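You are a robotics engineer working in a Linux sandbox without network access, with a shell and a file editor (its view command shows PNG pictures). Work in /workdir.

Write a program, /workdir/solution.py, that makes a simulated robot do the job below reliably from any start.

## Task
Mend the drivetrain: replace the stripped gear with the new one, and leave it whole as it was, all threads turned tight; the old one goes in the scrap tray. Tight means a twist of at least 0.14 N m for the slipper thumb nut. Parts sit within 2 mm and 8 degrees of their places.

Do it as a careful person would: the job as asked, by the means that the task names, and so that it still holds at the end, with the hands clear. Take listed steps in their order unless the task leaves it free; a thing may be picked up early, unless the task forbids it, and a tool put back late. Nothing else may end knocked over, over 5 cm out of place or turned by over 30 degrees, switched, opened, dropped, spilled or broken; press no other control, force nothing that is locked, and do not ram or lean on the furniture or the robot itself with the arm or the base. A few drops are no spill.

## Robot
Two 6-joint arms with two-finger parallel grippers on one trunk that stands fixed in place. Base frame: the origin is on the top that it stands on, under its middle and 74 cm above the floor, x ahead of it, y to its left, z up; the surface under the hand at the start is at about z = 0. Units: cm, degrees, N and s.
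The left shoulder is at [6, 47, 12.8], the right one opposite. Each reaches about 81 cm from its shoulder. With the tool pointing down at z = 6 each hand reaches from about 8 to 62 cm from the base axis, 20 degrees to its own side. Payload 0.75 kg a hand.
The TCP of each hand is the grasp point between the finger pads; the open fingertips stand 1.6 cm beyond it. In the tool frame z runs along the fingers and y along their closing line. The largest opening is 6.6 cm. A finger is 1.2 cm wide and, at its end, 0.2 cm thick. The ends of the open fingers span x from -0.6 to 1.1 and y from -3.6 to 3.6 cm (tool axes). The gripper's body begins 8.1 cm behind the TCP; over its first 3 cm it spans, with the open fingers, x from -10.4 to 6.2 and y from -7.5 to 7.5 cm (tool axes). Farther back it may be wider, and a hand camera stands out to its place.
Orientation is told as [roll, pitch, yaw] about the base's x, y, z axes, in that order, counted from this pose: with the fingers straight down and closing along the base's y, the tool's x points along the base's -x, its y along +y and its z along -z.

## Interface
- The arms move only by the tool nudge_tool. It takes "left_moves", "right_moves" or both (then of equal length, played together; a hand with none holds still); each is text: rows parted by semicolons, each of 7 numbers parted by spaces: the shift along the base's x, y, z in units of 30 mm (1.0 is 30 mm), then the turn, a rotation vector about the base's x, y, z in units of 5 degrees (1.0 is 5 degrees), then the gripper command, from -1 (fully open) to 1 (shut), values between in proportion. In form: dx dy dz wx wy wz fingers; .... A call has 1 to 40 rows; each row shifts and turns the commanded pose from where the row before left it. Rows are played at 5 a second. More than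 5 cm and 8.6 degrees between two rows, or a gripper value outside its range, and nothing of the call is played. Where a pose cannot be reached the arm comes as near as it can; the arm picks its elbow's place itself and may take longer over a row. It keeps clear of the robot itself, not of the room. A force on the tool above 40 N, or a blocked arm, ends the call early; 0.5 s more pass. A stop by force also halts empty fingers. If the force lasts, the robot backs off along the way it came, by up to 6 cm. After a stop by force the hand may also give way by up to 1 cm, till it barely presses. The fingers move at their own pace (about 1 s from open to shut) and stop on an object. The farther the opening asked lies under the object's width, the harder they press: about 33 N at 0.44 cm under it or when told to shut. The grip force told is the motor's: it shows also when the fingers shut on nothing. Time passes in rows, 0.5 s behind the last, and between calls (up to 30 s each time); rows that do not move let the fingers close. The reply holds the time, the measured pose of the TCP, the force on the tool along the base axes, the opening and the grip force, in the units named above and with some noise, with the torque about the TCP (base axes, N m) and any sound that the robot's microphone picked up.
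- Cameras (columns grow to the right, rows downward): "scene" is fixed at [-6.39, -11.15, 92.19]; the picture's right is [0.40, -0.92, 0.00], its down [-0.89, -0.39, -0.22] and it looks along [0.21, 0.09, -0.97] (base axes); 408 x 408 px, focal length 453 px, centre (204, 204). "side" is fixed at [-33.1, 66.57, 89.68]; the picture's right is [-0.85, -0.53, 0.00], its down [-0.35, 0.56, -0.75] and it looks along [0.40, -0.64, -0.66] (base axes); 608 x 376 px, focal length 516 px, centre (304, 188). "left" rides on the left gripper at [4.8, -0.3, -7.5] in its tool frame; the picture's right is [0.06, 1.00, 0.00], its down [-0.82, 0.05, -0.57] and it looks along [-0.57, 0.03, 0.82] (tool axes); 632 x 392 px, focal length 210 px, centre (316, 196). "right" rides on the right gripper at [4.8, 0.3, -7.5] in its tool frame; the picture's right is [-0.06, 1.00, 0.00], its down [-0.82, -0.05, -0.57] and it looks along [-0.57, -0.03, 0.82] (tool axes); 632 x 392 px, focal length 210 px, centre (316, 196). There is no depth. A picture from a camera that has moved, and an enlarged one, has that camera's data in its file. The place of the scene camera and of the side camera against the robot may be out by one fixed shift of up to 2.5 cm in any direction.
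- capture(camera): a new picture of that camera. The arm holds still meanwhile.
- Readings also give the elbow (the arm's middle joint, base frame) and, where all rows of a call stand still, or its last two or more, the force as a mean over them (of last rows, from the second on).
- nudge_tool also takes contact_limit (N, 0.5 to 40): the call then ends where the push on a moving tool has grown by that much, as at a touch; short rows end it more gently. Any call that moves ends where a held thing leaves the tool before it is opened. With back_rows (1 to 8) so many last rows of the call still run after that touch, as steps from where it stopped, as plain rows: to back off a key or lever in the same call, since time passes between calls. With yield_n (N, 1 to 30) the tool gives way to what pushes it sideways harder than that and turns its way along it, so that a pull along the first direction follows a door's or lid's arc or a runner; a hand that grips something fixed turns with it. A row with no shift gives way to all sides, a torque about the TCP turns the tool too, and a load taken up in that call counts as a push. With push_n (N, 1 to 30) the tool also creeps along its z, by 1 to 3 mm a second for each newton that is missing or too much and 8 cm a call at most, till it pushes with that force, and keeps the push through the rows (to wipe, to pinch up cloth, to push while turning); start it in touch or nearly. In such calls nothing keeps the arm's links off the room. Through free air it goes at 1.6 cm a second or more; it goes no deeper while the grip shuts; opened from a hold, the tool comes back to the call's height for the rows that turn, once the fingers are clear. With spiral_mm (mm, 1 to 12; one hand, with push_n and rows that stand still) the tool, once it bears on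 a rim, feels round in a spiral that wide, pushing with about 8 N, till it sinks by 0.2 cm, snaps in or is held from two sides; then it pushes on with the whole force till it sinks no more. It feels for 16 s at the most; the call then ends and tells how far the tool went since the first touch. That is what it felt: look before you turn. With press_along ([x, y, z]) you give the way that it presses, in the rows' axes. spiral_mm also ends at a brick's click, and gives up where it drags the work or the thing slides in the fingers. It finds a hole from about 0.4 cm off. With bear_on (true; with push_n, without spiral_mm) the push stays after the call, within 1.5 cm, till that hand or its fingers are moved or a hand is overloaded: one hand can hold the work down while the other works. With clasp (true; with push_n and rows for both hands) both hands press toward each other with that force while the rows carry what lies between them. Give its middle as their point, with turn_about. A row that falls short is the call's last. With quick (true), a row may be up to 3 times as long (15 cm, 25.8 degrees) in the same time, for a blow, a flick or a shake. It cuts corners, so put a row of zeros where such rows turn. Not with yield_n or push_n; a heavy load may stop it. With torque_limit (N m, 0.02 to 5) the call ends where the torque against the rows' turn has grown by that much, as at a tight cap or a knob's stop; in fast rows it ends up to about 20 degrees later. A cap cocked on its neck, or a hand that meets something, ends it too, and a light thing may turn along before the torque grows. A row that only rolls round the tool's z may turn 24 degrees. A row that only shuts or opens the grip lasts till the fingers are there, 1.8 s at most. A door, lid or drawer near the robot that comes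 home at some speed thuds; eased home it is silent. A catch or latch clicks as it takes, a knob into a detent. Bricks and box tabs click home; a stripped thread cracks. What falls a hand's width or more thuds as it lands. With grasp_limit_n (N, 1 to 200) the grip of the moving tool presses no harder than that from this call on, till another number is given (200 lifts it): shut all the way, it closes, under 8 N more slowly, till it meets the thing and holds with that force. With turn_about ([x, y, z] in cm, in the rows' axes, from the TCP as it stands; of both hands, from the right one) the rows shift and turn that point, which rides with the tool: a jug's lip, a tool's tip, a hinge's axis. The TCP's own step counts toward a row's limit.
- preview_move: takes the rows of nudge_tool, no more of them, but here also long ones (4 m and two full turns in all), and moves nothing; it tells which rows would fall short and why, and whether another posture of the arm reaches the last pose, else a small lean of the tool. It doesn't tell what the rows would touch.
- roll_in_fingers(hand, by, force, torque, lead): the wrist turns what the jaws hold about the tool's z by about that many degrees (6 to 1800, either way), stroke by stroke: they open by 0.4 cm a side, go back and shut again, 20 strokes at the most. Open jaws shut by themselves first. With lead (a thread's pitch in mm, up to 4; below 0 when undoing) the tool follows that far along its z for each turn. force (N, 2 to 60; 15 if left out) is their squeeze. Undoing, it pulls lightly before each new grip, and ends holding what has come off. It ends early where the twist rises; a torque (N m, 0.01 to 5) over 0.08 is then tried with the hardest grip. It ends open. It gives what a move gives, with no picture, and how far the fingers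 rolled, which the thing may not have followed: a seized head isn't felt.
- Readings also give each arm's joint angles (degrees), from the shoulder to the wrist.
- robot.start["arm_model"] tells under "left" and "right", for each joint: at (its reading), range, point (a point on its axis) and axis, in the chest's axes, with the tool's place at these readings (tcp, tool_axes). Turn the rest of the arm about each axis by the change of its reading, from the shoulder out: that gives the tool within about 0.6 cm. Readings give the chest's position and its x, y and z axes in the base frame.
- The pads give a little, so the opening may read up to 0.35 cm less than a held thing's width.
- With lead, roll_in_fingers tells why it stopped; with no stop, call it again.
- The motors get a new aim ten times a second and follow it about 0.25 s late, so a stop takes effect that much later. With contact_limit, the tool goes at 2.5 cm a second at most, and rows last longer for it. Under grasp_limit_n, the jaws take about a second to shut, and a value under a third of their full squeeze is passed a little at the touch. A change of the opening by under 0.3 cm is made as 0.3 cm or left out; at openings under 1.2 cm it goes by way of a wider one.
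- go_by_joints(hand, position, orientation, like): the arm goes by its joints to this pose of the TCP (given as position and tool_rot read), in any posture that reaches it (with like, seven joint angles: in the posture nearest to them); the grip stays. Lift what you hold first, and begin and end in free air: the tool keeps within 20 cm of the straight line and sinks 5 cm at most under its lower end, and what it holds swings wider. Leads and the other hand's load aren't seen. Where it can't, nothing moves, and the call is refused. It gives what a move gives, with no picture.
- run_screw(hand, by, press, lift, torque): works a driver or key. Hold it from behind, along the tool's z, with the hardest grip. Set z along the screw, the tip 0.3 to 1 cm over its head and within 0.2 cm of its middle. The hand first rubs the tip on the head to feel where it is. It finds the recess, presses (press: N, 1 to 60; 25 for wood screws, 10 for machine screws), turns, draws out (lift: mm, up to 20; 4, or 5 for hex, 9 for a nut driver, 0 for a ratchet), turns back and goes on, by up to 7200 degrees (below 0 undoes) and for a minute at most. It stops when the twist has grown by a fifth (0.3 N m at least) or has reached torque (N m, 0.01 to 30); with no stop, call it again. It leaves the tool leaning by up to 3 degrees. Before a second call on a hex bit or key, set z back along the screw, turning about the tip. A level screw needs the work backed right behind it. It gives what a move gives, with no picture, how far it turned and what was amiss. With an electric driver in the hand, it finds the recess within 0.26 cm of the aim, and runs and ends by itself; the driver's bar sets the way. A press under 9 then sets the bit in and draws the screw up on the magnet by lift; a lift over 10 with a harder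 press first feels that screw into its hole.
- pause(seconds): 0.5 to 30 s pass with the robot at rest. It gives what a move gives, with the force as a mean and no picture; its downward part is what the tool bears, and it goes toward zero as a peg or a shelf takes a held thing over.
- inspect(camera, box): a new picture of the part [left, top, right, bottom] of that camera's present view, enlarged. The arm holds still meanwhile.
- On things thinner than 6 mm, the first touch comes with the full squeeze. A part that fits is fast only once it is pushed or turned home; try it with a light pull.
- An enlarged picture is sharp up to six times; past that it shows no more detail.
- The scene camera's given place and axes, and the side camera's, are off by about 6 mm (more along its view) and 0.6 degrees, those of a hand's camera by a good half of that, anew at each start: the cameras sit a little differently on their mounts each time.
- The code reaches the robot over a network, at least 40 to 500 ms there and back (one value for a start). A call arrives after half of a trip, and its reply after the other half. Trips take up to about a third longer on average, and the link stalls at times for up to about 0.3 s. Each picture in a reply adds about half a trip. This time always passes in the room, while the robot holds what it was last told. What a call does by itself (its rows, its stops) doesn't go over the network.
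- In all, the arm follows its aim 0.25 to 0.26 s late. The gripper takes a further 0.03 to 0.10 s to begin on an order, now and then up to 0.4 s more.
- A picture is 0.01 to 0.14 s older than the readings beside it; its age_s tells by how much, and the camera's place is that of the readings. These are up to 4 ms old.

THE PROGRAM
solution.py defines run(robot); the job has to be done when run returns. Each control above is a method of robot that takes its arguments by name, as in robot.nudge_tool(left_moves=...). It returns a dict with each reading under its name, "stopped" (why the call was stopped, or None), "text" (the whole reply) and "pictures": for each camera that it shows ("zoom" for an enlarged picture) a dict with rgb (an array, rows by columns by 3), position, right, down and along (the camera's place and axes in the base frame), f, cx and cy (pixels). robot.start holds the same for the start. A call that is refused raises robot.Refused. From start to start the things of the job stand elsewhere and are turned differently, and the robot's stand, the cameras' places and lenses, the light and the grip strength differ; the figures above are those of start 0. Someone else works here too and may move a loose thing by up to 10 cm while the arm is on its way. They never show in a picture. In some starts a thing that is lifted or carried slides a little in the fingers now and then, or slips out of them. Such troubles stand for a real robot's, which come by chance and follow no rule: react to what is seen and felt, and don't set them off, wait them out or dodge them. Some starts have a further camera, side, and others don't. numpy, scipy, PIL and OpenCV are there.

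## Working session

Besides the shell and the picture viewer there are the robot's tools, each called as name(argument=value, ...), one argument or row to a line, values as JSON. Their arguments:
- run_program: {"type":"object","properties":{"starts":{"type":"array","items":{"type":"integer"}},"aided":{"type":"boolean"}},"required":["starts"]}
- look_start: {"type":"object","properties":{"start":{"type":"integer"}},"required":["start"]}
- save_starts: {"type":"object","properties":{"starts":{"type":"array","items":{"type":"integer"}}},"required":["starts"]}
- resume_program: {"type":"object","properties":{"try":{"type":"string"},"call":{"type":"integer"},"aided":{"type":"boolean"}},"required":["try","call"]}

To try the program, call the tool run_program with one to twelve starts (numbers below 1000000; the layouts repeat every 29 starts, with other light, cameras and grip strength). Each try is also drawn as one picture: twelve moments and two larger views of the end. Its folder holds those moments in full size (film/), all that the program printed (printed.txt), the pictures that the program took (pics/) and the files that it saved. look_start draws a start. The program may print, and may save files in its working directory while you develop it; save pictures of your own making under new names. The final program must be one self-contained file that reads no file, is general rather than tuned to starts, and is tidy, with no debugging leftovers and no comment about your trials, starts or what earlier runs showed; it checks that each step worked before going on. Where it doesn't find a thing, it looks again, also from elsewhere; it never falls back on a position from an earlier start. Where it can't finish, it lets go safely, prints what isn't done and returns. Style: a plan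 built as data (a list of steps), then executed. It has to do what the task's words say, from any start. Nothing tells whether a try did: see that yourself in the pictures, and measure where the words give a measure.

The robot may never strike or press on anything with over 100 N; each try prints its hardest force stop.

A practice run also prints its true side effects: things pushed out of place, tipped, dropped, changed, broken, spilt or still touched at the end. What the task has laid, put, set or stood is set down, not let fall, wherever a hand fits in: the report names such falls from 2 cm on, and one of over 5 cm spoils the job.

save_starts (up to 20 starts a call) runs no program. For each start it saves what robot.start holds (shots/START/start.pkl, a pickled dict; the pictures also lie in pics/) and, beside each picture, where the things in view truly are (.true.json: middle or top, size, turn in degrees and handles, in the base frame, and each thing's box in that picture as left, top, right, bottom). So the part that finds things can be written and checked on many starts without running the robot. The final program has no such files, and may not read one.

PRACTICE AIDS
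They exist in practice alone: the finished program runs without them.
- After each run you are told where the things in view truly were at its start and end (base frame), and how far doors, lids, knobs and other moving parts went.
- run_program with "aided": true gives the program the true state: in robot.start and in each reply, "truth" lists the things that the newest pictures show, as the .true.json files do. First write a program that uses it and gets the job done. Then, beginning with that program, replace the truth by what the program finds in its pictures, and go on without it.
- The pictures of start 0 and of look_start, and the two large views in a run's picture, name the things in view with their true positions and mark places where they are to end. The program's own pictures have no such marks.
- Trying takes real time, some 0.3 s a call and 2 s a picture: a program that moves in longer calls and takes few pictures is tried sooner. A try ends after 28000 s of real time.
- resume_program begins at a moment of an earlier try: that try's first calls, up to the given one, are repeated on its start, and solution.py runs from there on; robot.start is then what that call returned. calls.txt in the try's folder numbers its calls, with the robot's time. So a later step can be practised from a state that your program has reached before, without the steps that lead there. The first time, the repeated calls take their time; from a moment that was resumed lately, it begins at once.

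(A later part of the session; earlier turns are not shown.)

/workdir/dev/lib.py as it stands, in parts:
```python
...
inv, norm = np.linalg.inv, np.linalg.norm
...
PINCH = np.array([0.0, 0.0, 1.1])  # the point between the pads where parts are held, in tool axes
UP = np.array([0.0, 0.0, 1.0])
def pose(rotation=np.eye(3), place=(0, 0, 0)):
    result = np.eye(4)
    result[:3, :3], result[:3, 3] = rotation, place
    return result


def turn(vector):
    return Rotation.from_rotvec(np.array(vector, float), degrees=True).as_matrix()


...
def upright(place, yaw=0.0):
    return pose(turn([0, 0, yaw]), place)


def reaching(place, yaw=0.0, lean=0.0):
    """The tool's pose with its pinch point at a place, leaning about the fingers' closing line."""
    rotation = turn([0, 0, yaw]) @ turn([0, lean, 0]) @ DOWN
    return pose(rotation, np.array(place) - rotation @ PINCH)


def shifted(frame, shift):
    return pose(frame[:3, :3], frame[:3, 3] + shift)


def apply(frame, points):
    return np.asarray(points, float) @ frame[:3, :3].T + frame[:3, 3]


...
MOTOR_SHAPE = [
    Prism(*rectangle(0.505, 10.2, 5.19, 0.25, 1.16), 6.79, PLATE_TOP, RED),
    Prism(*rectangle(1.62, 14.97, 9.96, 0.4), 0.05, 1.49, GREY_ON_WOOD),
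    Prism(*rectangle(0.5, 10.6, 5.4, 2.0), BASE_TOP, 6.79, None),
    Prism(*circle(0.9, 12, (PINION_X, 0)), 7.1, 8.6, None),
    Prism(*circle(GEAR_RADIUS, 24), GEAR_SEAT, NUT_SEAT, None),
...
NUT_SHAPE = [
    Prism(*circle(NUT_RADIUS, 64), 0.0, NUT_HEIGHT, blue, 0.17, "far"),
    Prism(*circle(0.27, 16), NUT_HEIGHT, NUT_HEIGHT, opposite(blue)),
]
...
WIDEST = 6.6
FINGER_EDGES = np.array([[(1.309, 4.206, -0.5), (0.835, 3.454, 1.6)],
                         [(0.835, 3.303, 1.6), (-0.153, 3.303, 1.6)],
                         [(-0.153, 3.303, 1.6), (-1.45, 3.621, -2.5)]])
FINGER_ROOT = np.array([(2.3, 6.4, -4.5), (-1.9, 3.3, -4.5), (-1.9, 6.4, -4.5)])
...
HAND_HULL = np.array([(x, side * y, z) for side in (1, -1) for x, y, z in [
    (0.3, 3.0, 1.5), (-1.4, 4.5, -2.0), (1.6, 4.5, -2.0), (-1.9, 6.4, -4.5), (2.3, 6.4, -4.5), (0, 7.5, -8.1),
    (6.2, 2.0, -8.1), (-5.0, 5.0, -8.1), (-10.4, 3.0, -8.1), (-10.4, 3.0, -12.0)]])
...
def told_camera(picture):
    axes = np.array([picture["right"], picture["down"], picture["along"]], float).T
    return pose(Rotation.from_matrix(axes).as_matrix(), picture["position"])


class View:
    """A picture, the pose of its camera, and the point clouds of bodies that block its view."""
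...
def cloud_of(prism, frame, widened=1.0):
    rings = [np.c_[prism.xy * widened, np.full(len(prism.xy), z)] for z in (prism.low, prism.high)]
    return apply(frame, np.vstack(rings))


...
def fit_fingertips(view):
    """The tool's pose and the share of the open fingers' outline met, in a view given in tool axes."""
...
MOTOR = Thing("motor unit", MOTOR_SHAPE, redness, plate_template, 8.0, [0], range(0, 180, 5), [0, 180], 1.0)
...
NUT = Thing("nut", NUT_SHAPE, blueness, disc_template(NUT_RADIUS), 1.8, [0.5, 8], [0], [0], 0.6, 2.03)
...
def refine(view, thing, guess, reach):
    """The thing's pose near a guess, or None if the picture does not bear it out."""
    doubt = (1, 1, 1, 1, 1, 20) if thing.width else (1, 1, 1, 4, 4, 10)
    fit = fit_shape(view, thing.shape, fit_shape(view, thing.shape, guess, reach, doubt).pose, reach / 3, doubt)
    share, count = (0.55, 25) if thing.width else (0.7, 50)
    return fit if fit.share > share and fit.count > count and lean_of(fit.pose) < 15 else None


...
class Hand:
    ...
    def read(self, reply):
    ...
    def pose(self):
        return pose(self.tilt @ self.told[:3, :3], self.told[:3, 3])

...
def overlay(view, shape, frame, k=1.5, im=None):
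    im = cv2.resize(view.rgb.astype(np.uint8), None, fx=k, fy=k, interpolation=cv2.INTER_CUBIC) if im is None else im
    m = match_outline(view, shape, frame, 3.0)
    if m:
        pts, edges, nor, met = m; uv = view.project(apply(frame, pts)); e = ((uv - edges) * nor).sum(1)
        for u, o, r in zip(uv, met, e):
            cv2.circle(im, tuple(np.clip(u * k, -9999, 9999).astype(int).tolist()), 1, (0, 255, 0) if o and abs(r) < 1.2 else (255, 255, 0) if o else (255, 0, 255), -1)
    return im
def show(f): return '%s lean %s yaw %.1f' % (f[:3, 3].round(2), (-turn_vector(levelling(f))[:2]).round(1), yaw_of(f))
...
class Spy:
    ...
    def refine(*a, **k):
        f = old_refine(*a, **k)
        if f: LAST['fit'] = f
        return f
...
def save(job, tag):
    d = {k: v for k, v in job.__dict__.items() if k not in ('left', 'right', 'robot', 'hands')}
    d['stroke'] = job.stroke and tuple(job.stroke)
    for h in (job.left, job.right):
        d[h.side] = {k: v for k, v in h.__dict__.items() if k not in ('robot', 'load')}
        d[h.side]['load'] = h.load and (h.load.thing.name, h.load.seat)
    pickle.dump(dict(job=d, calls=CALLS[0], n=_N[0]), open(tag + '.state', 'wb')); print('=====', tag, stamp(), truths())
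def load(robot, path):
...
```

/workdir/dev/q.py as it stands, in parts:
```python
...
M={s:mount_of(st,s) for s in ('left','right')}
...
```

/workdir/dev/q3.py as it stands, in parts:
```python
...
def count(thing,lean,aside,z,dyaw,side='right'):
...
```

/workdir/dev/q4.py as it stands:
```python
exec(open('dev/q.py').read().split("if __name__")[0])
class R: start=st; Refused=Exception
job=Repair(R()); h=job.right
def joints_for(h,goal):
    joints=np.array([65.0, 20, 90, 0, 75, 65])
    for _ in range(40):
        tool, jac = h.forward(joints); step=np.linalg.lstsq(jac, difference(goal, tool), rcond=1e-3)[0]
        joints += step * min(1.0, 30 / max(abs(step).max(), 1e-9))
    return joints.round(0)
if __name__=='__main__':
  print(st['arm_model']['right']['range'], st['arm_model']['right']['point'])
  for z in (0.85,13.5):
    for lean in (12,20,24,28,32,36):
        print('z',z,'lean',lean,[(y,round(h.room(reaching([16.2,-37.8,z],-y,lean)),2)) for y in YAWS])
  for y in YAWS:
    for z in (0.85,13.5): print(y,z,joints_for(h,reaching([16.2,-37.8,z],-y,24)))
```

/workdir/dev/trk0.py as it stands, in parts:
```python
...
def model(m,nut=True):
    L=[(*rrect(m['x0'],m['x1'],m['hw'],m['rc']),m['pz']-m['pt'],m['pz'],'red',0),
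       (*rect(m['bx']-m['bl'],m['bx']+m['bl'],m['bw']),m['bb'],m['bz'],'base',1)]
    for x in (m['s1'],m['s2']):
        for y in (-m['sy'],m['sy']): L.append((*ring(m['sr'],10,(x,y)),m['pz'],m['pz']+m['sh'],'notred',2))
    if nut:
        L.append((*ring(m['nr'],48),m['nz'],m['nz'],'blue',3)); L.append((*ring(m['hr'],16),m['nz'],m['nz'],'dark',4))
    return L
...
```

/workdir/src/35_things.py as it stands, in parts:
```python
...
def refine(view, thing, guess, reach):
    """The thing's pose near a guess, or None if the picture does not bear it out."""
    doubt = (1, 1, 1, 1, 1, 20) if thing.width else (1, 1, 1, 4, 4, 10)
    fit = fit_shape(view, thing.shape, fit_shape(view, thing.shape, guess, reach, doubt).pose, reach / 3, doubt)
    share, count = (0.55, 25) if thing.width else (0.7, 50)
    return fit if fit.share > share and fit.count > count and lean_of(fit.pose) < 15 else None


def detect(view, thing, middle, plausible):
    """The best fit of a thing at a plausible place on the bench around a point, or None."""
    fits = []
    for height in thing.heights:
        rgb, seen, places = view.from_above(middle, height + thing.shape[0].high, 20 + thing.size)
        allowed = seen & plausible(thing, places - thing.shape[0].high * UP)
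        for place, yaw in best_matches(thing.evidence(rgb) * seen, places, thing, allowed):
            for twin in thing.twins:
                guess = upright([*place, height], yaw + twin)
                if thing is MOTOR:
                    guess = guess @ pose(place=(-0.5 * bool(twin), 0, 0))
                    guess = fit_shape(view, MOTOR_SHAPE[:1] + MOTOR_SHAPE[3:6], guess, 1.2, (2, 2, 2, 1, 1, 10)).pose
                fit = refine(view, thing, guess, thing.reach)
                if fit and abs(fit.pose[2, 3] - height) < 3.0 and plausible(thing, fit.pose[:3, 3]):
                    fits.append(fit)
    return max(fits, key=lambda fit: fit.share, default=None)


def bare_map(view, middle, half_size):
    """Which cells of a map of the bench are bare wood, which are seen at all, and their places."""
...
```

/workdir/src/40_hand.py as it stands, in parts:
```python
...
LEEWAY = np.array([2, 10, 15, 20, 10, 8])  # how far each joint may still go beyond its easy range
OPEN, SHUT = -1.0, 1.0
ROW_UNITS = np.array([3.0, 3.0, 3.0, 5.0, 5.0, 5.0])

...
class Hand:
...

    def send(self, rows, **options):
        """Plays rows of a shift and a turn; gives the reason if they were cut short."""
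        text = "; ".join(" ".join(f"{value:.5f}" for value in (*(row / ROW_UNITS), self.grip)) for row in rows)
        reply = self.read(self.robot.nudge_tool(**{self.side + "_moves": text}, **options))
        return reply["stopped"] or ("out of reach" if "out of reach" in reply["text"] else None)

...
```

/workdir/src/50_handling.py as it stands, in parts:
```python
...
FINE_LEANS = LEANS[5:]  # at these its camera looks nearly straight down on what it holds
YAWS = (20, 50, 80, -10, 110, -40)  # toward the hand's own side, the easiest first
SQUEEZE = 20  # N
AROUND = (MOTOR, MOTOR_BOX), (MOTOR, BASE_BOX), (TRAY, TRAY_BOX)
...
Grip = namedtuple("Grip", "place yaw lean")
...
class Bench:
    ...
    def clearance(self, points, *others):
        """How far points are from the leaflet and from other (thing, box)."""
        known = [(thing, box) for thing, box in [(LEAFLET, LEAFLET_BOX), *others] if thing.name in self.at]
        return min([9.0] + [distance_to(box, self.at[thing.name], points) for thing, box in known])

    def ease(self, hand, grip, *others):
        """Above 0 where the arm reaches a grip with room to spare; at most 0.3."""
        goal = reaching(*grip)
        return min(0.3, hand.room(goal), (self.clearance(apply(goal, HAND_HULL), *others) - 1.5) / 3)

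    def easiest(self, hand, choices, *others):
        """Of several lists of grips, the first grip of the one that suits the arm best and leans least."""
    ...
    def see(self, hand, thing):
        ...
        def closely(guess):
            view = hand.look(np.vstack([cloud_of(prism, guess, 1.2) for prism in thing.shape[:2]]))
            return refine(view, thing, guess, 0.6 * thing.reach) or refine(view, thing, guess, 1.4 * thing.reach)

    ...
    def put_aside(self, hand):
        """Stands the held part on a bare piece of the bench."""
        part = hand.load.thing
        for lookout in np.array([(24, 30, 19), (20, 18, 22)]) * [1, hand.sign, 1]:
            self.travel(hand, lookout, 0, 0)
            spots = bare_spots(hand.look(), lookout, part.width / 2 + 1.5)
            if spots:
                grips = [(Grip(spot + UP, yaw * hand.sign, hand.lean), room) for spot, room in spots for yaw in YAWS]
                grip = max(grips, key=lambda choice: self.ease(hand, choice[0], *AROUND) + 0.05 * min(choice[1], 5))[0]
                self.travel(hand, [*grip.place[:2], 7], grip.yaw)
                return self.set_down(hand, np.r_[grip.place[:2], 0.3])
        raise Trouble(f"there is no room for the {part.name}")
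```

View /tmp/v.png

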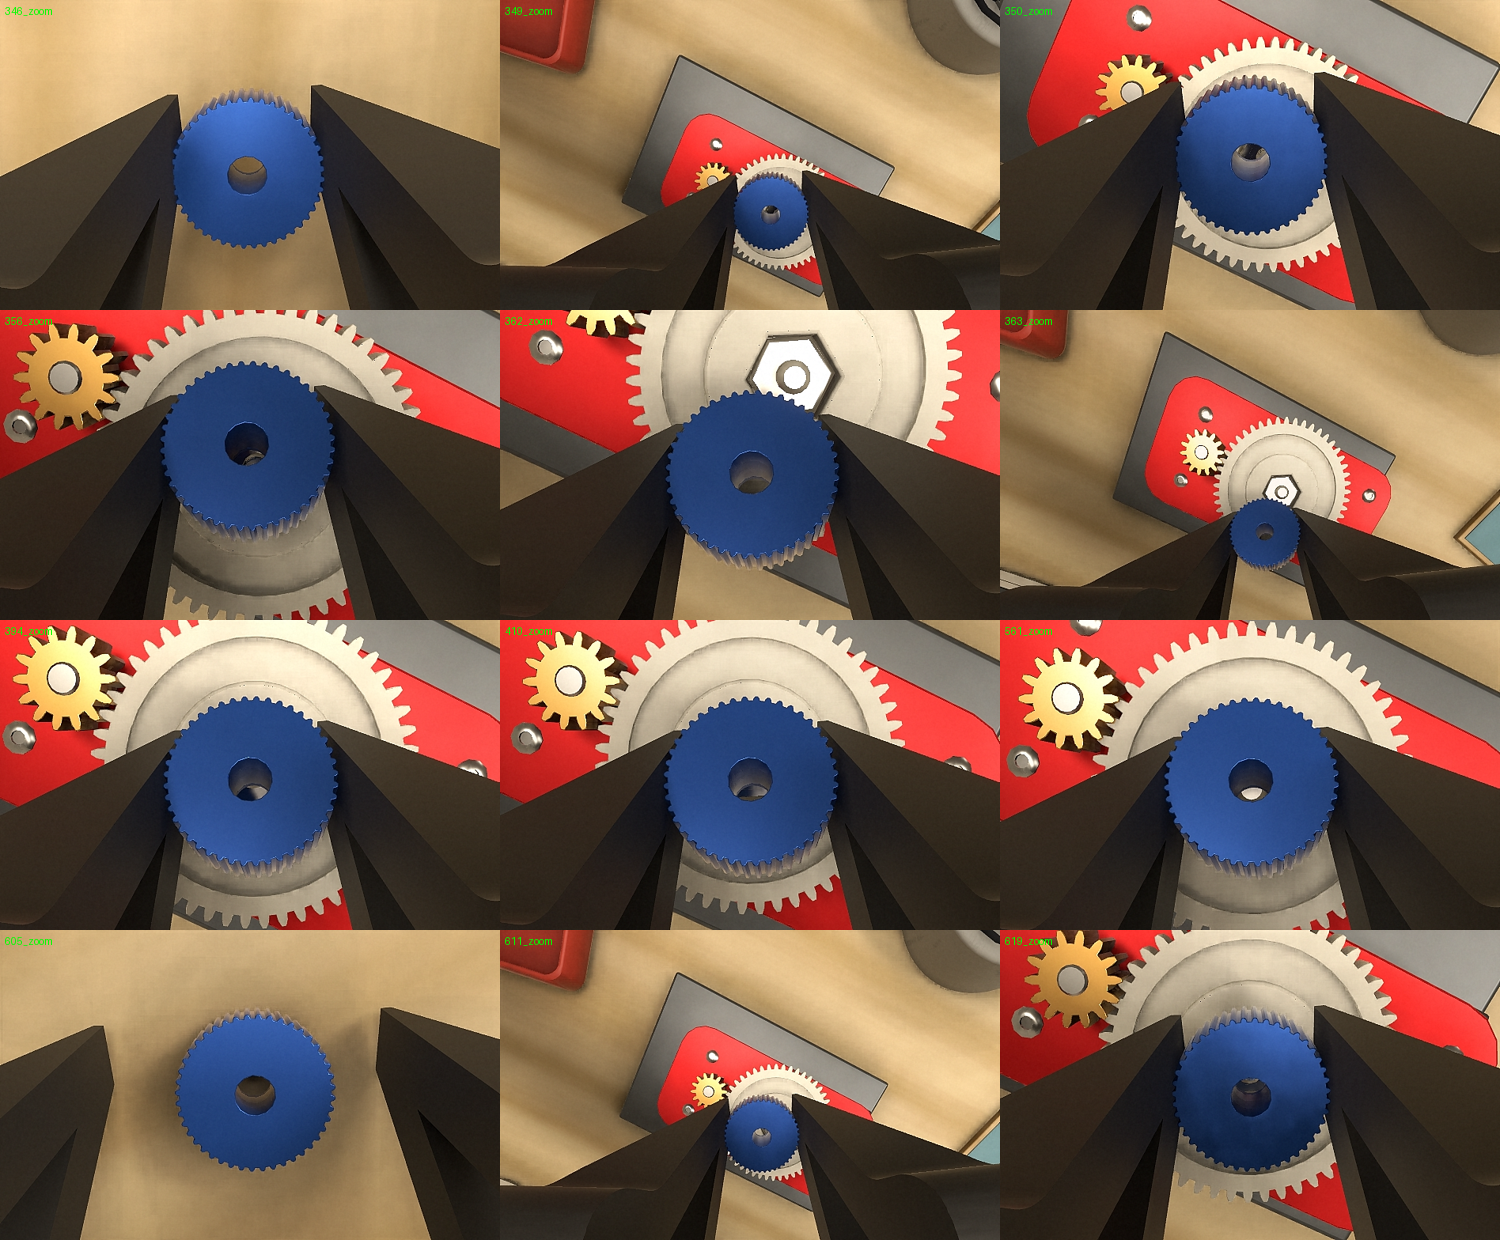

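```bash
cd /workdir; for n in 346 349 350 356 357 362 363 371 372 379 394 608 611 612 615 616 619 620; do echo -n "$n "; cat runs/042_start4009/pics/${n}_zoom.json; echo; done; sed -n 305,332p runs/042_start4009/calls.txt | tr '\n' ';'
```

```text
346 {"position": [23.75, -21.83, 11.89], "right": [0.9922, 0.1243, 0.0135], "down": [0.1145, -0.9469, 0.3003], "along": [0.0501, -0.2964, -0.9538], "f": 839.7, "cx": 288.0, "cy": 276.0, "age_s": 0.028}
349 {"position": [14.66, -6.8, 22.56], "right": [-0.4468, 0.8915, -0.0753], "down": [0.8545, 0.4502, 0.2591], "along": [0.2649, 0.0515, -0.9629], "f": 414.6, "cx": 329.8, "cy": 298.7, "age_s": 0.035}
350 {"position": [14.68, -6.76, 22.6], "right": [-0.4471, 0.8913, -0.0753], "down": [0.8543, 0.4505, 0.2591], "along": [0.2649, 0.0516, -0.9629], "f": 839.7, "cx": 292.0, "cy": 260.0, "age_s": 0.023}
356 {"position": [14.93, -6.31, 18.44], "right": [-0.4489, 0.8899, -0.0814], "down": [0.8462, 0.4525, 0.2812], "along": [0.2872, 0.0574, -0.9562], "f": 839.7, "cx": 292.0, "cy": 264.0, "age_s": 0.027}
357 {"position": [14.92, -6.3, 18.44], "right": [-0.4486, 0.89, -0.0822], "down": [0.8461, 0.4524, 0.2819], "along": [0.2881, 0.0569, -0.9559], "f": 364.5, "cx": 338.6, "cy": 302.8, "age_s": 0.021}
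362 {"position": [16.7, -6.24, 18.83], "right": [-0.4388, 0.8967, -0.057], "down": [0.8483, 0.4344, 0.3028], "along": [0.2964, 0.0845, -0.9514], "f": 834.4, "cx": 298.1, "cy": 299.3, "age_s": 0.052}
363 {"position": [16.71, -6.24, 18.83], "right": [-0.4388, 0.8967, -0.057], "down": [0.8483, 0.4344, 0.3029], "along": [0.2964, 0.0845, -0.9514], "f": 341.1, "cx": 326.6, "cy": 318.4, "age_s": 0.046}
371 {"position": [15.75, -5.87, 19.22], "right": [-0.438, 0.8962, -0.0695], "down": [0.8601, 0.4403, 0.2575], "along": [0.2614, 0.053, -0.9638], "f": 839.7, "cx": 296.0, "cy": 296.0, "age_s": 0.021}
372 {"position": [15.75, -5.86, 19.22], "right": [-0.438, 0.8962, -0.0695], "down": [0.8601, 0.4403, 0.2575], "along": [0.2613, 0.053, -0.9638], "f": 341.1, "cx": 336.3, "cy": 292.7, "age_s": 0.046}
379 {"position": [15.89, -5.82, 18.86], "right": [-0.4403, 0.8955, -0.0638], "down": [0.8646, 0.4422, 0.2388], "along": [0.242, 0.05, -0.969], "f": 839.7, "cx": 296.0, "cy": 296.0, "age_s": 0.037}
394 {"position": [15.89, -5.77, 18.8], "right": [-0.4408, 0.8946, -0.0735], "down": [0.8661, 0.4453, 0.2271], "along": [0.236, 0.0365, -0.9711], "f": 839.7, "cx": 296.0, "cy": 296.0, "age_s": 0.049}
608 {"position": [23.26, -36.55, 11.9], "right": [0.3904, 0.9188, -0.0565], "down": [0.8841, -0.3571, 0.3012], "along": [0.2566, -0.1676, -0.9518], "f": 839.7, "cx": 276.0, "cy": 268.0, "age_s": 0.053}
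611 {"position": [15.27, -6.54, 22.28], "right": [-0.4509, 0.8884, -0.0866], "down": [0.853, 0.4574, 0.2512], "along": [0.2628, 0.0393, -0.9641], "f": 399.5, "cx": 318.9, "cy": 287.3, "age_s": 0.036}
612 {"position": [15.27, -6.53, 22.28], "right": [-0.4509, 0.8884, -0.0865], "down": [0.853, 0.4574, 0.2513], "along": [0.2629, 0.0395, -0.964], "f": 839.7, "cx": 292.0, "cy": 260.0, "age_s": 0.037}
615 {"position": [14.69, -6.57, 19.93], "right": [-0.4509, 0.8904, -0.0626], "down": [0.835, 0.4455, 0.3229], "along": [0.3154, 0.0933, -0.9444], "f": 839.7, "cx": 292.0, "cy": 264.0, "age_s": 0.029}
616 {"position": [14.69, -6.57, 19.93], "right": [-0.4509, 0.8904, -0.0624], "down": [0.835, 0.4455, 0.3231], "along": [0.3155, 0.0935, -0.9444], "f": 350.1, "cx": 335.2, "cy": 301.9, "age_s": 0.043}
619 {"position": [14.65, -6.67, 19.5], "right": [-0.4475, 0.8929, -0.0506], "down": [0.8324, 0.4365, 0.3415], "along": [0.3271, 0.1108, -0.9385], "f": 839.7, "cx": 292.0, "cy": 264.0, "age_s": 0.031}
620 {"position": [14.65, -6.67, 19.5], "right": [-0.4475, 0.8929, -0.0505], "down": [0.8323, 0.4365, 0.3416], "along": [0.3271, 0.1108, -0.9385], "f": 340.1, "cx": 338.7, "cy": 306.1, "age_s": 0.035}
305 447.0 s inspect;306 449.1 s nudge_tool;307 452.8 s nudge_tool;308 453.0 s inspect;309 453.3 s inspect;310 456.0 s nudge_tool;311 457.3 s nudge_tool;312 458.2 s nudge_tool;313 459.0 s nudge_tool;314 459.9 s nudge_tool;315 460.1 s inspect;316 460.3 s inspect;317 462.1 s nudge_tool;318 463.2 s nudge_tool;319 464.2 s nudge_tool;320 465.1 s nudge_tool;321 465.3 s inspect;322 465.6 s inspect;323 467.2 s nudge_tool;324 468.7 s nudge_tool;325 469.7 s nudge_tool;326 470.8 s nudge_tool;327 471.7 s nudge_tool;328 472.5 s nudge_tool;329 472.8 s inspect;330 473.1 s inspect;331 474.1 s nudge_tool;332 475.0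 s nudge_tool;
```

```bash
cd /workdir; cat > dev/q7.py <<'EOF'
exec(open('dev/q4.py').read().rsplit("if __name__",1)[0])
D='runs/042_start4009/pics/'
ps=[load(p) for p in sorted(glob.glob(D+'*_right.png'))[:3]]
f=fit_fingertips(View(dict(ps[0],rgb=np.max([p['rgb'] for p in ps],0)),M['right'])); mount=inv(f.pose)@M['right']; print(f.pose[:3,3])
def view_of(n,gap=2.03,held=True):
    p=load(D+n+'.png'); tool=told_camera(p)@inv(M['right'])
    finger = np.vstack([FINGER_EDGES.reshape(-1, 3), FINGER_ROOT]) - [0, (WIDEST - gap) / 2, 0]
    bl=[apply(tool, finger * [1, s, 1]) for s in (1, -1)]
    nut=upright(apply(tool,PINCH)-0.85*UP)
    return View(p,tool@mount,bl+[cloud_of(NUT_SHAPE[0],nut,1.1)]),tool,nut
ims=[]
for n in ('349_zoom','611_zoom','357_zoom','616_zoom'):
    v,tool,nut=view_of(n); print(n,'pinch',apply(tool,PINCH))
    for dz in (-2,-1,0,1,2):
        g=upright([16.7,-6,dz],-91); ft=refine(v,MOTOR,g,0.6) or refine(v,MOTOR,g,1.4)
        print('  ',dz,ft and (show(ft.pose),round(ft.share,2),ft.count))
        if ft and dz==0: ims.append(overlay(v,MOTOR_SHAPE,ft.pose,1.1))
for n in ('346_zoom','350_zoom','356_zoom','612_zoom'):
    v,tool,nut=view_of(n); v.blockers=[]
    ft=refine(v,NUT,nut,0.4); print(n,ft and (ft.pose[:3,3]-nut[:3,3],ft.share))
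while len(ims)<4: ims.append(ims[0]*0)
Image.fromarray(np.vstack([np.hstack(ims[:2]),np.hstack(ims[2:])])).save('/tmp/v.png')
EOF
python3 dev/q7.py
```

```text
[-0.046  0.317 -0.09 ]
349_zoom pinch [16.451 -6.757 12.832]
   -2 ('[17.82 -6.28 -0.29] lean [-1.3 -2.9] yaw -89.6', 1.0, 131)
   -1 ('[17.82 -6.28 -0.29] lean [-1.3 -2.9] yaw -89.6', 1.0, 131)
   0 ('[17.82 -6.28 -0.29] lean [-1.3 -2.9] yaw -89.6', 1.0, 131)
   1 ('[17.82 -6.28 -0.29] lean [-1.3 -2.9] yaw -89.6', 1.0, 131)
   2 ('[17.82 -6.28 -0.29] lean [-1.3 -2.9] yaw -89.6', 1.0, 131)
611_zoom pinch [17.041 -6.624 12.549]
   -2 ('[17.83 -6.29 -0.3 ] lean [-1.3 -2.9] yaw -89.7', 1.0, 145)
   -1 ('[17.83 -6.29 -0.3 ] lean [-1.3 -2.9] yaw -89.7', 1.0, 145)
   0 ('[17.83 -6.29 -0.3 ] lean [-1.3 -2.9] yaw -89.7', 1.0, 145)
   1 ('[17.83 -6.29 -0.3 ] lean [-1.3 -2.9] yaw -89.7', 1.0, 145)
   2 ('[17.83 -6.29 -0.3 ] lean [-1.3 -2.9] yaw -89.7', 1.0, 145)
357_zoom pinch [16.947 -6.206  8.759]
   -2 ('[17.6  -6.2  -0.27] lean [-1.3 -2.8] yaw -89.3', 1.0, 143)
   -1 ('[17.6  -6.2  -0.27] lean [-1.3 -2.8] yaw -89.3', 1.0, 143)
   0 ('[17.6  -6.2  -0.27] lean [-1.3 -2.8] yaw -89.3', 1.0, 143)
   1 ('[17.6  -6.2  -0.27] lean [-1.3 -2.8] yaw -89.3', 1.0, 143)
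   2 ('[17.6  -6.2  -0.27] lean [-1.3 -2.8] yaw -89.3', 1.0, 143)
616_zoom pinch [16.998 -6.109 10.323]
   -2 ('[17.69 -6.22 -0.26] lean [-1.2 -2.8] yaw -89.5', 1.0, 152)
   -1 ('[17.69 -6.22 -0.26] lean [-1.2 -2.8] yaw -89.5', 1.0, 152)
   0 ('[17.69 -6.22 -0.26] lean [-1.2 -2.8] yaw -89.5', 1.0, 152)
   1 ('[17.69 -6.22 -0.26] lean [-1.2 -2.8] yaw -89.5', 1.0, 152)
   2 ('[17.69 -6.22 -0.26] lean [-1.2 -2.8] yaw -89.5', 1.0, 152)
346_zoom (array([ 0.039, -0.175, -0.109]), 0.9661016949152542)
350_zoom (array([ 0.147,  0.056, -0.134]), 0.9666666666666667)
356_zoom (array([-0.387, -0.2  ,  0.993]), 0.7313432835820896)
612_zoom (array([0.107, 0.04 , 0.109]), 1.0)
```

View /tmp/v.png

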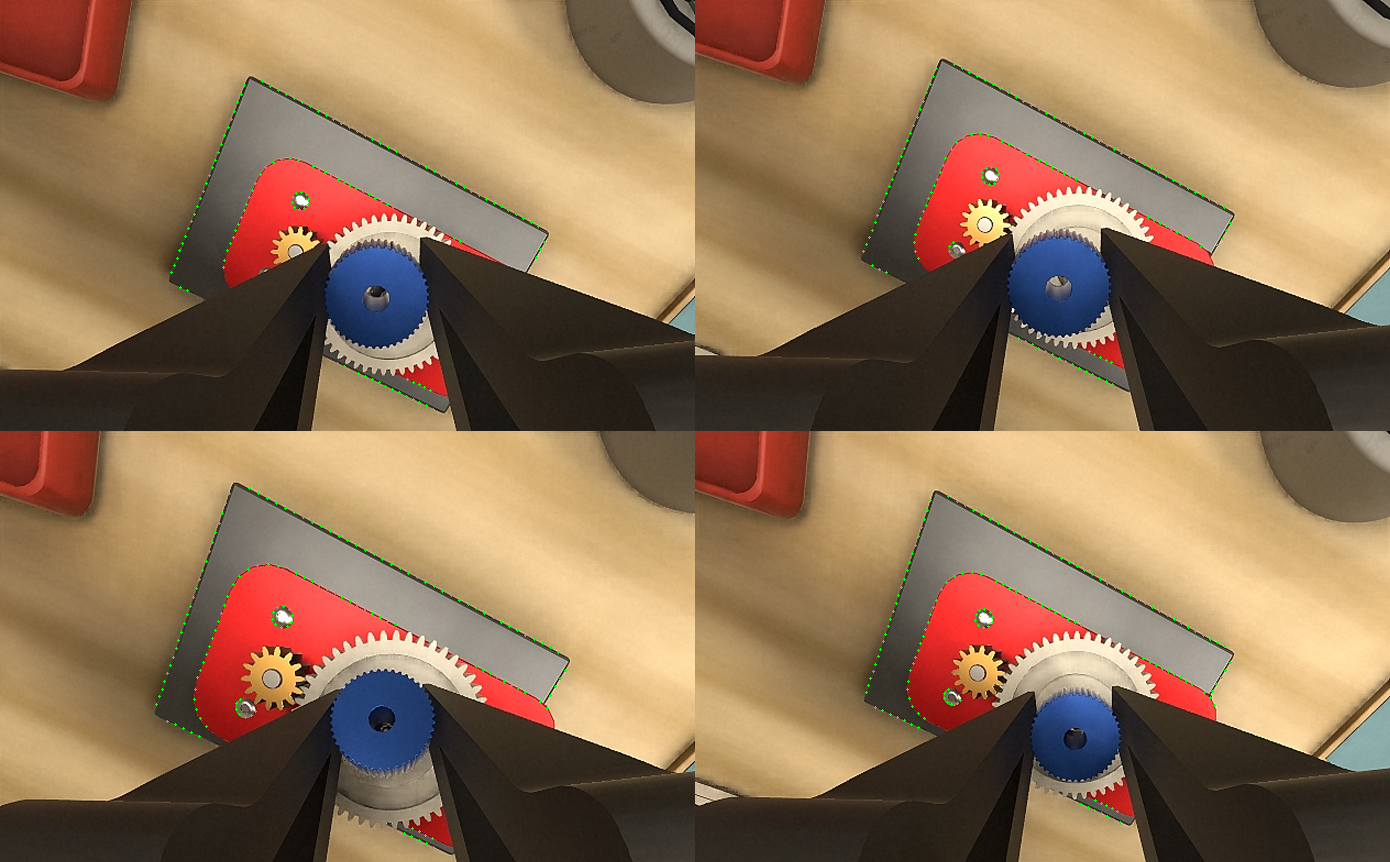

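```bash
cd /workdir; cat > dev/q8.py <<'EOF'
exec(open('dev/q7.py').read().split("ims=[]")[0])
v,tool,nut=view_of('349_zoom'); ims=[]
rng=np.random.default_rng(0)
for i in range(150):
    g=pose(turn(np.r_[rng.normal(0,1.5,2)+[-1.3,-2.9],0]))@upright([0,0,0],-89.6+rng.normal(0,2)); g[:3,3]=[17.82,-6.28,-0.29]+rng.normal(0,1,3)*[1.2,1.2,0.5]
    ft=refine(v,MOTOR,g,0.6) or refine(v,MOTOR,g,1.4)
    if ft and abs(ft.pose[2,3]+0.29)>0.15:
        print((g[:3,3]-[17.82,-6.28,-0.29]).round(1),show(ft.pose),round(ft.share,2),ft.count); ims.append(overlay(v,MOTOR_SHAPE,ft.pose,1.1))
v,tool,nut=view_of('350_zoom'); v.blockers=[]
for i in range(100):
    g=shifted(nut,[0.04,-0.17,-0.1]+rng.normal(0,0.15,3))
    ft=refine(v,NUT,g,0.4)
    if ft and abs(ft.pose[2,3]-nut[2,3]+0.13)>0.15: print('nut',ft.pose[:3,3]-nut[:3,3],ft.share)
if ims:
  while len(ims)<4: ims.append(ims[0]*0)
  Image.fromarray(np.vstack([np.hstack(ims[:2]),np.hstack(ims[2:4])])).save('/tmp/v.png')
EOF
python3 dev/q8.py
```

```text
[-0.046  0.317 -0.09 ]
```

```bash
cd /workdir; cat > dev/q8.py <<'EOF'
exec(open('dev/q7.py').read().split("ims=[]")[0])
v,tool,nut=view_of('349_zoom'); ims=[]
rng=np.random.default_rng(1); n=0
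for i in range(900):
    g=pose(turn(np.r_[rng.normal(0,2,2)+[-1.3,-2.9],0]))@upright([0,0,0],-89.6+rng.normal(0,4)); g[:3,3]=[17.82,-6.28,-0.29]+rng.uniform(-1,1,3)*[3,3,1.5]
    ft=refine(v,MOTOR,g,0.6) or refine(v,MOTOR,g,1.4); n+=bool(ft)
    if ft and abs(ft.pose[2,3]+0.29)>0.15:
        print((g[:3,3]-[17.82,-6.28,-0.29]).round(1),show(ft.pose),round(ft.share,2),ft.count); ims.append(overlay(v,MOTOR_SHAPE,ft.pose,1.1))
print(n)
if ims:
  while len(ims)<4: ims.append(ims[0]*0)
  Image.fromarray(np.vstack([np.hstack(ims[:2]),np.hstack(ims[2:4])])).save('/tmp/v.png')
EOF
time python3 dev/q8.py; for n in 328 329 335 337 339 342; do cat runs/042_start4009/pics/${n}_zoom.json; echo; done
```

```text
[-0.046  0.317 -0.09 ]
[-0.8 -0.1 -1.1] [17.6  -7.07 -2.46] lean [-3.  -0.9] yaw -89.6 0.71 103
[1.5 0.2 1.4] [18.29 -4.29  5.25] lean [ 2.8 -0.9] yaw -90.2 0.71 53
[-0.8  0.2 -1.5] [17.6  -7.07 -2.46] lean [-3.  -0.9] yaw -89.6 0.7 102
[-0.2 -1.3 -1.5] [17.6  -7.07 -2.46] lean [-3.  -0.9] yaw -89.6 0.7 102
[-0.8  1.  -0.3] [17.6  -7.07 -2.45] lean [-3.  -0.9] yaw -89.6 0.7 102
[0.8 0.3 1.2] [17.98 -5.74  1.24] lean [-0.2 -4.3] yaw -89.8 0.71 84
[-0.8  0.4 -1.1] [17.6  -7.07 -2.46] lean [-3.  -0.9] yaw -89.6 0.7 102
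[-0.7  0.7 -1.2] [17.6  -7.07 -2.46] lean [-3.  -0.9] yaw -89.6 0.71 103
223
{"position": [15.72, -7.4, 20.08], "right": [-0.8764, 0.4799, -0.0415], "down": [0.4641, 0.8642, 0.1941], "along": [0.1291, 0.1509, -0.9801], "f": 310.5, "cx": 338.9, "cy": 278.1, "age_s": 0.022}
{"position": [15.72, -7.4, 20.1], "right": [-0.8764, 0.4798, -0.0415], "down": [0.4641, 0.8643, 0.1936], "along": [0.1288, 0.1505, -0.9802], "f": 622.9, "cx": 320.5, "cy": 270.2, "age_s": 0.033}
{"position": [23.51, -22.21, 22.9], "right": [0.9928, 0.1203, 0.0005], "down": [0.1139, -0.9417, 0.3168], "along": [0.0386, -0.3144, -0.9485], "f": 839.7, "cx": 288.0, "cy": 376.0, "age_s": 0.027}
{"position": [24.06, -22.13, 13.95], "right": [0.9936, 0.1129, 0.01], "down": [0.1046, -0.9473, 0.303], "along": [0.0437, -0.2999, -0.953], "f": 839.7, "cx": 304.0, "cy": 316.0, "age_s": 0.037}
{"position": [23.66, -22.13, 11.6], "right": [0.993, 0.1183, 0.0047], "down": [0.1112, -0.9457, 0.3055], "along": [0.0406, -0.3028, -0.9522], "f": 839.7, "cx": 288.0, "cy": 300.0, "age_s": 0.03}
{"position": [23.61, -21.99, 10.16], "right": [0.9927, 0.1208, 0.0059], "down": [0.1133, -0.9457, 0.305], "along": [0.0424, -0.302, -0.9523], "f": 839.7, "cx": 292.0, "cy": 276.0, "age_s": 0.037}
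real	2m11.040s
user	2m9.728s
sys	0m0.161s
```

View /tmp/v.png

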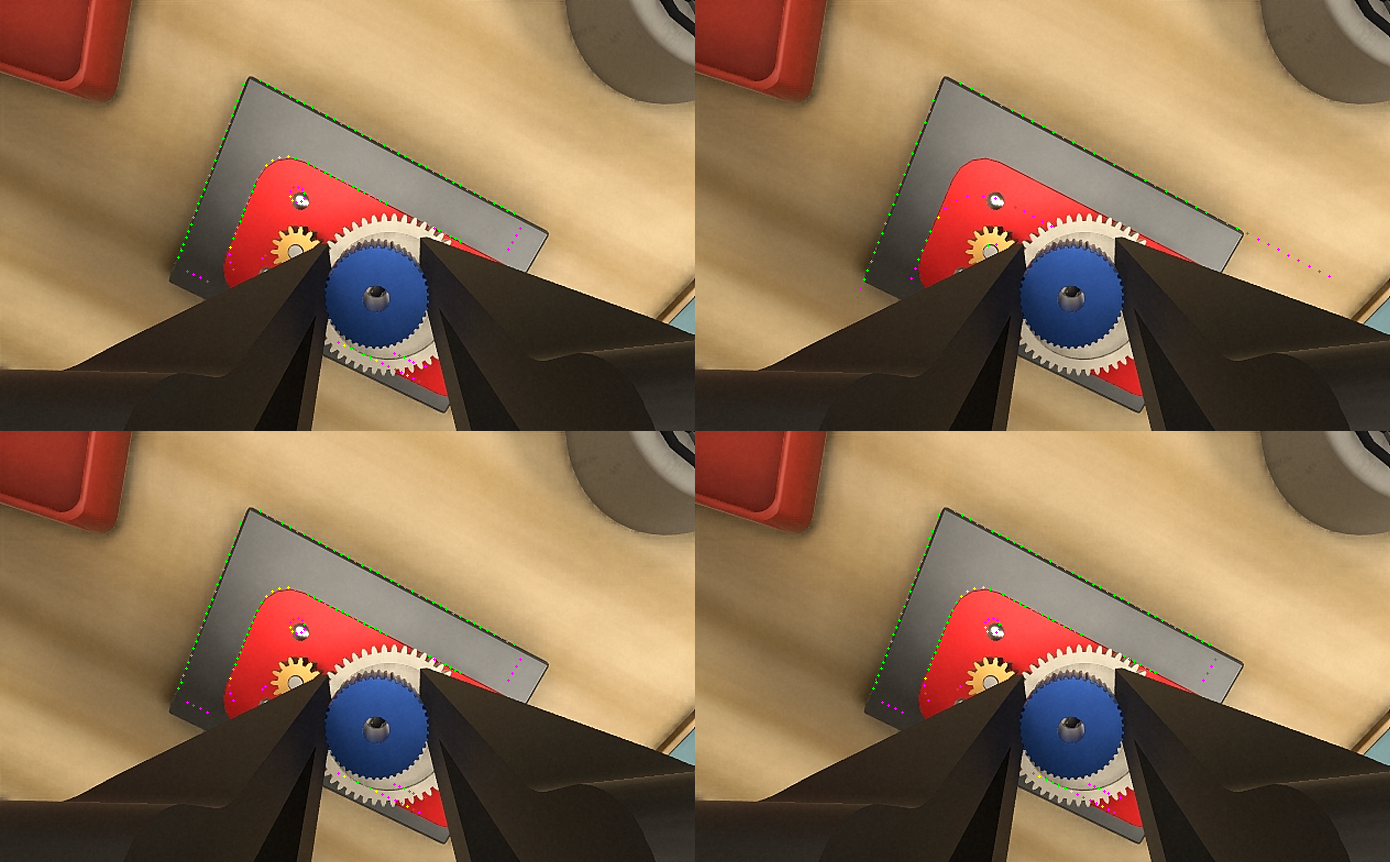

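```bash
cd /workdir; for t in "motor unit" "scrap tray" "nut" "new gear" "stripped gear"; do echo "== $t"; cat runs/03[5679]_start*/printed.txt runs/040*/printed.txt | grep "^  see v[0-9]* [lr] $t" | grep -o "share [0-9.]*" | cut -d' ' -f2 | sort -g | awk '{a[NR]=$1} END{printf "n=%d lowest:",NR; for(i=1;i<=25;i++) printf " %s",a[i]; printf "\n 5%%: %s median %s\n",a[int(NR*0.05)],a[int(NR/2)]}'; done; echo; grep -H "^  see v[0-9]* [lr] \(motor unit\|scrap tray\)" runs/03[5679]_start*/printed.txt runs/040*/printed.txt | grep -E "share 0\.(7|8[0-5])" | cut -c6-190; echo; cat runs/03[5679]_start*/printed.txt | grep "^  load" | grep -o "share [0-9.]*" | cut -d' ' -f2 | sort -g | head -40 | tr '\n' ' '
```

```text
== motor unit
n=3103 lowest: 0.83 0.84 0.85 0.87 0.87 0.89 0.89 0.89 0.89 0.90 0.90 0.90 0.91 0.91 0.91 0.91 0.91 0.92 0.92 0.92 0.92 0.92 0.92 0.92 0.92
 5%: 0.95 median 0.99
== scrap tray
n=208 lowest: 0.93 0.98 0.98 0.98 0.99 0.99 0.99 0.99 0.99 0.99 1.00 1.00 1.00 1.00 1.00 1.00 1.00 1.00 1.00 1.00 1.00 1.00 1.00 1.00 1.00
 5%: 0.99 median 1.00
== nut
n=369 lowest: 0.95 0.95 0.95 0.96 0.96 0.97 0.97 0.98 0.98 0.98 0.98 0.98 1.00 1.00 1.00 1.00 1.00 1.00 1.00 1.00 1.00 1.00 1.00 1.00 1.00
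 5%: 1.00 median 1.00
== new gear
n=305 lowest: 0.77 0.87 0.88 0.89 0.89 0.90 0.90 0.90 0.91 0.91 0.92 0.92 0.92 0.92 0.93 0.93 0.93 0.93 0.93 0.93 0.94 0.94 0.94 0.94 0.94
 5%: 0.93 median 1.00
== stripped gear
n=50 lowest: 0.97 0.97 0.97 0.98 0.98 0.99 0.99 1.00 1.00 1.00 1.00 1.00 1.00 1.00 1.00 1.00 1.00 1.00 1.00 1.00 1.00 1.00 1.00 1.00 1.00
 5%: 0.97 median 1.00

035_start9/printed.txt:  see v046 l motor unit [20.58 -6.87  0.44] lean [-0. -0.] yaw -114.6 share 0.85 92 tilt [ 1.3 -1.5]
037_start1012/printed.txt:  see v056 l motor unit [19.37 -5.87 -0.19] lean [-0.  0.] yaw -62.4 share 0.84 144 tilt [2.5 1.9]
037_start1012/printed.txt:  see v057 l motor unit [19.36 -5.85 -0.19] lean [0. 0.] yaw -62.3 share 0.83 143 tilt [2.6 1.9]

0.59 0.59 0.59 0.62 0.63 0.64 0.66 0.66 0.66 0.67 0.68 0.68 0.68 0.70 0.70 0.70 0.70 0.70 0.71 0.71 0.71 0.71 0.71 0.72 0.72 0.72 0.72 0.72 0.72 0.72 0.72 0.72 0.72 0.73 0.73 0.73 0.73 0.73 0.73 0.73 
```

```bash
cd /workdir; python3 - <<'EOF'
def sub(p,a,b):
    s=open(p).read(); assert s.count(a)==1,(p,a); open(p,'w').write(s.replace(a,b))
sub('src/35_things.py',"else (0.7, 50)","else (0.8, 50)")
sub('src/35_things.py','''def detect(view, thing, middle, plausible):''','''def best_of(fits):
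    return max(filter(None, fits), key=lambda fit: fit.share, default=None)


def detect(view, thing, middle, plausible):''')
sub('src/35_things.py',"    return max(fits, key=lambda fit: fit.share, default=None)\n\n\ndef bare_map","    return best_of(fits)\n\n\ndef bare_map")
sub('src/50_handling.py',"            return refine(view, thing, guess, 0.6 * thing.reach) or refine(view, thing, guess, 1.4 * thing.reach)","            return best_of(refine(view, thing, guess, factor * thing.reach) for factor in (0.6, 1.4))")
sub('src/50_handling.py','''        goal = reaching(*grip)
        return min(0.3, hand.room(goal), (self.clearance(apply(goal, HAND_HULL), *others) - 1.5) / 3)
''','''        goal = reaching(*grip)
        hull = apply(goal, HAND_HULL)
        return min(0.3, hand.room(goal), hand.from_base(hull), (self.clearance(hull, *others) - 1.5) / 3)
''')
sub('src/50_handling.py','''                grips = [(Grip(spot + UP, yaw * hand.sign, hand.lean), room) for spot, room in spots for yaw in YAWS]
                grip = max(grips, key=lambda choice: self.ease(hand, choice[0], *AROUND) + 0.05 * min(choice[1], 5))[0]
''','''                choices = [(Grip(spot + UP, yaw * hand.sign, hand.lean), min(room, 5) + min(hand.from_base([spot]) / 5, 3))
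                           for spot, room in spots for yaw in YAWS]
                grip = max(choices, key=lambda choice: self.ease(hand, choice[0], *AROUND) + 0.05 * choice[1])[0]
''')
sub('src/50_handling.py',"YAWS = (20, 50, 80, -10, 110, -40)","YAWS = (20, 50, 80, -10, 110, -40, -70)")
sub('src/40_hand.py','''    def send(self, rows, **options):''','''    def from_base(self, points):
        """How far the nearest of some points keeps outside the circle around the arm's own base."""
        axis = np.add(self.reply["chest position"], self.model["point"][0])
        return float(norm((points - axis)[:, :2], axis=1).min()) - BASE_RADIUS

    def send(self, rows, **options):''')
sub('src/40_hand.py',"OPEN, SHUT = -1.0, 1.0\n","BASE_RADIUS = 11.5  # the robot keeps a hand this far from the axis of the arm's first joint\nOPEN, SHUT = -1.0, 1.0\n")
EOF
grep -n "def put_aside" -A16 src/50_handling.py; awk 'length>120' src/*.py; cat runs/03[79]_start*/printed.txt | grep -A0 "===== set_nut_aside" | head -3; for d in runs/03[79]_start*; do grep -B3 "===== set_nut_aside" $d/printed.txt | grep "see v" | tail -1 | cut -c1-50; done
```

```text
184:    def put_aside(self, hand):
185-        """Stands the held part on a bare piece of the bench."""
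186-        part = hand.load.thing
187-        for lookout in np.array([(24, 30, 19), (20, 18, 22)]) * [1, hand.sign, 1]:
188-            self.travel(hand, lookout, 0, 0)
189-            spots = bare_spots(hand.look(), lookout, part.width / 2 + 1.5)
190-            if spots:
191-                choices = [(Grip(spot + UP, yaw * hand.sign, hand.lean), min(room, 5) + min(hand.from_base([spot]) / 5, 3))
192-                           for spot, room in spots for yaw in YAWS]
193-                grip = max(choices, key=lambda choice: self.ease(hand, choice[0], *AROUND) + 0.05 * choice[1])[0]
194-                self.travel(hand, [*grip.place[:2], 7], grip.yaw)
195-                return self.set_down(hand, np.r_[grip.place[:2], 0.3])
196-        raise Trouble(f"there is no room for the {part.name}")
197-
198-
                choices = [(Grip(spot + UP, yaw * hand.sign, hand.lean), min(room, 5) + min(hand.from_base([spot]) / 5, 3))
===== set_nut_aside c193 t315 
--
===== set_nut_aside c204 t329 
  see v032 r nut [ 23.96 -38.11   0.06] lean [-0.3
  see v032 r nut [ 23.45 -38.03   0.5 ] lean [-0.6
  see v035 r nut [ 23.8  -38.05  -0.41] lean [-0.4
  see v029 r nut [ 23.68 -38.03   0.44] lean [-0.6
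  see v033 r nut [ 24.02 -38.05  -0.25] lean [-0.9
  see v027 r nut [ 23.9  -38.03   0.31] lean [-0.4
  see v033 r nut [ 21.93 -35.98  -0.22] lean [-0.4
  see v031 r nut [ 23.68 -37.99  -0.17] lean [-0. 
  see v030 r nut [ 23.82 -40.26  -0.08] lean [-0.8
  see v032 r nut [ 21.85 -38.04   0.02] lean [-0.5
  see v027 r nut [ 23.81 -37.91   0.43] lean [-0.2
  see v029 r nut WIDE [ 26.38 -39.99  -0.45] lean 
  see v027 r nut [ 23.76 -37.87   0.04] lean [-0. 
  see v028 r nut [ 23.69 -38.05  -0.32] lean [-1. 
  see v036 r nut [ 23.98 -38.05  -0.26] lean [-0.9
  see v033 r nut [ 23.99 -38.1   -0.39] lean [-0.4
  see v028 r nut [ 24.12 -38.02  -0.11] lean [0.6 
  see v031 r nut WIDE [ 24.01 -37.83  -0.09] lean 
  see v027 r nut [ 23.55 -37.96   0.13] lean [-0.1
  see v027 r nut [ 24.06 -38.1   -0.15] lean [-0.5
  see v036 r nut [ 25.99 -40.06  -0.36] lean [-0.3
  see v027 r nut [ 23.74 -37.99   0.18] lean [-0.4
  see v027 r nut [ 23.91 -38.06   0.11] lean [-0.5
  see v030 r nut [ 24.04 -23.84  -0.03] lean [-0.2
```

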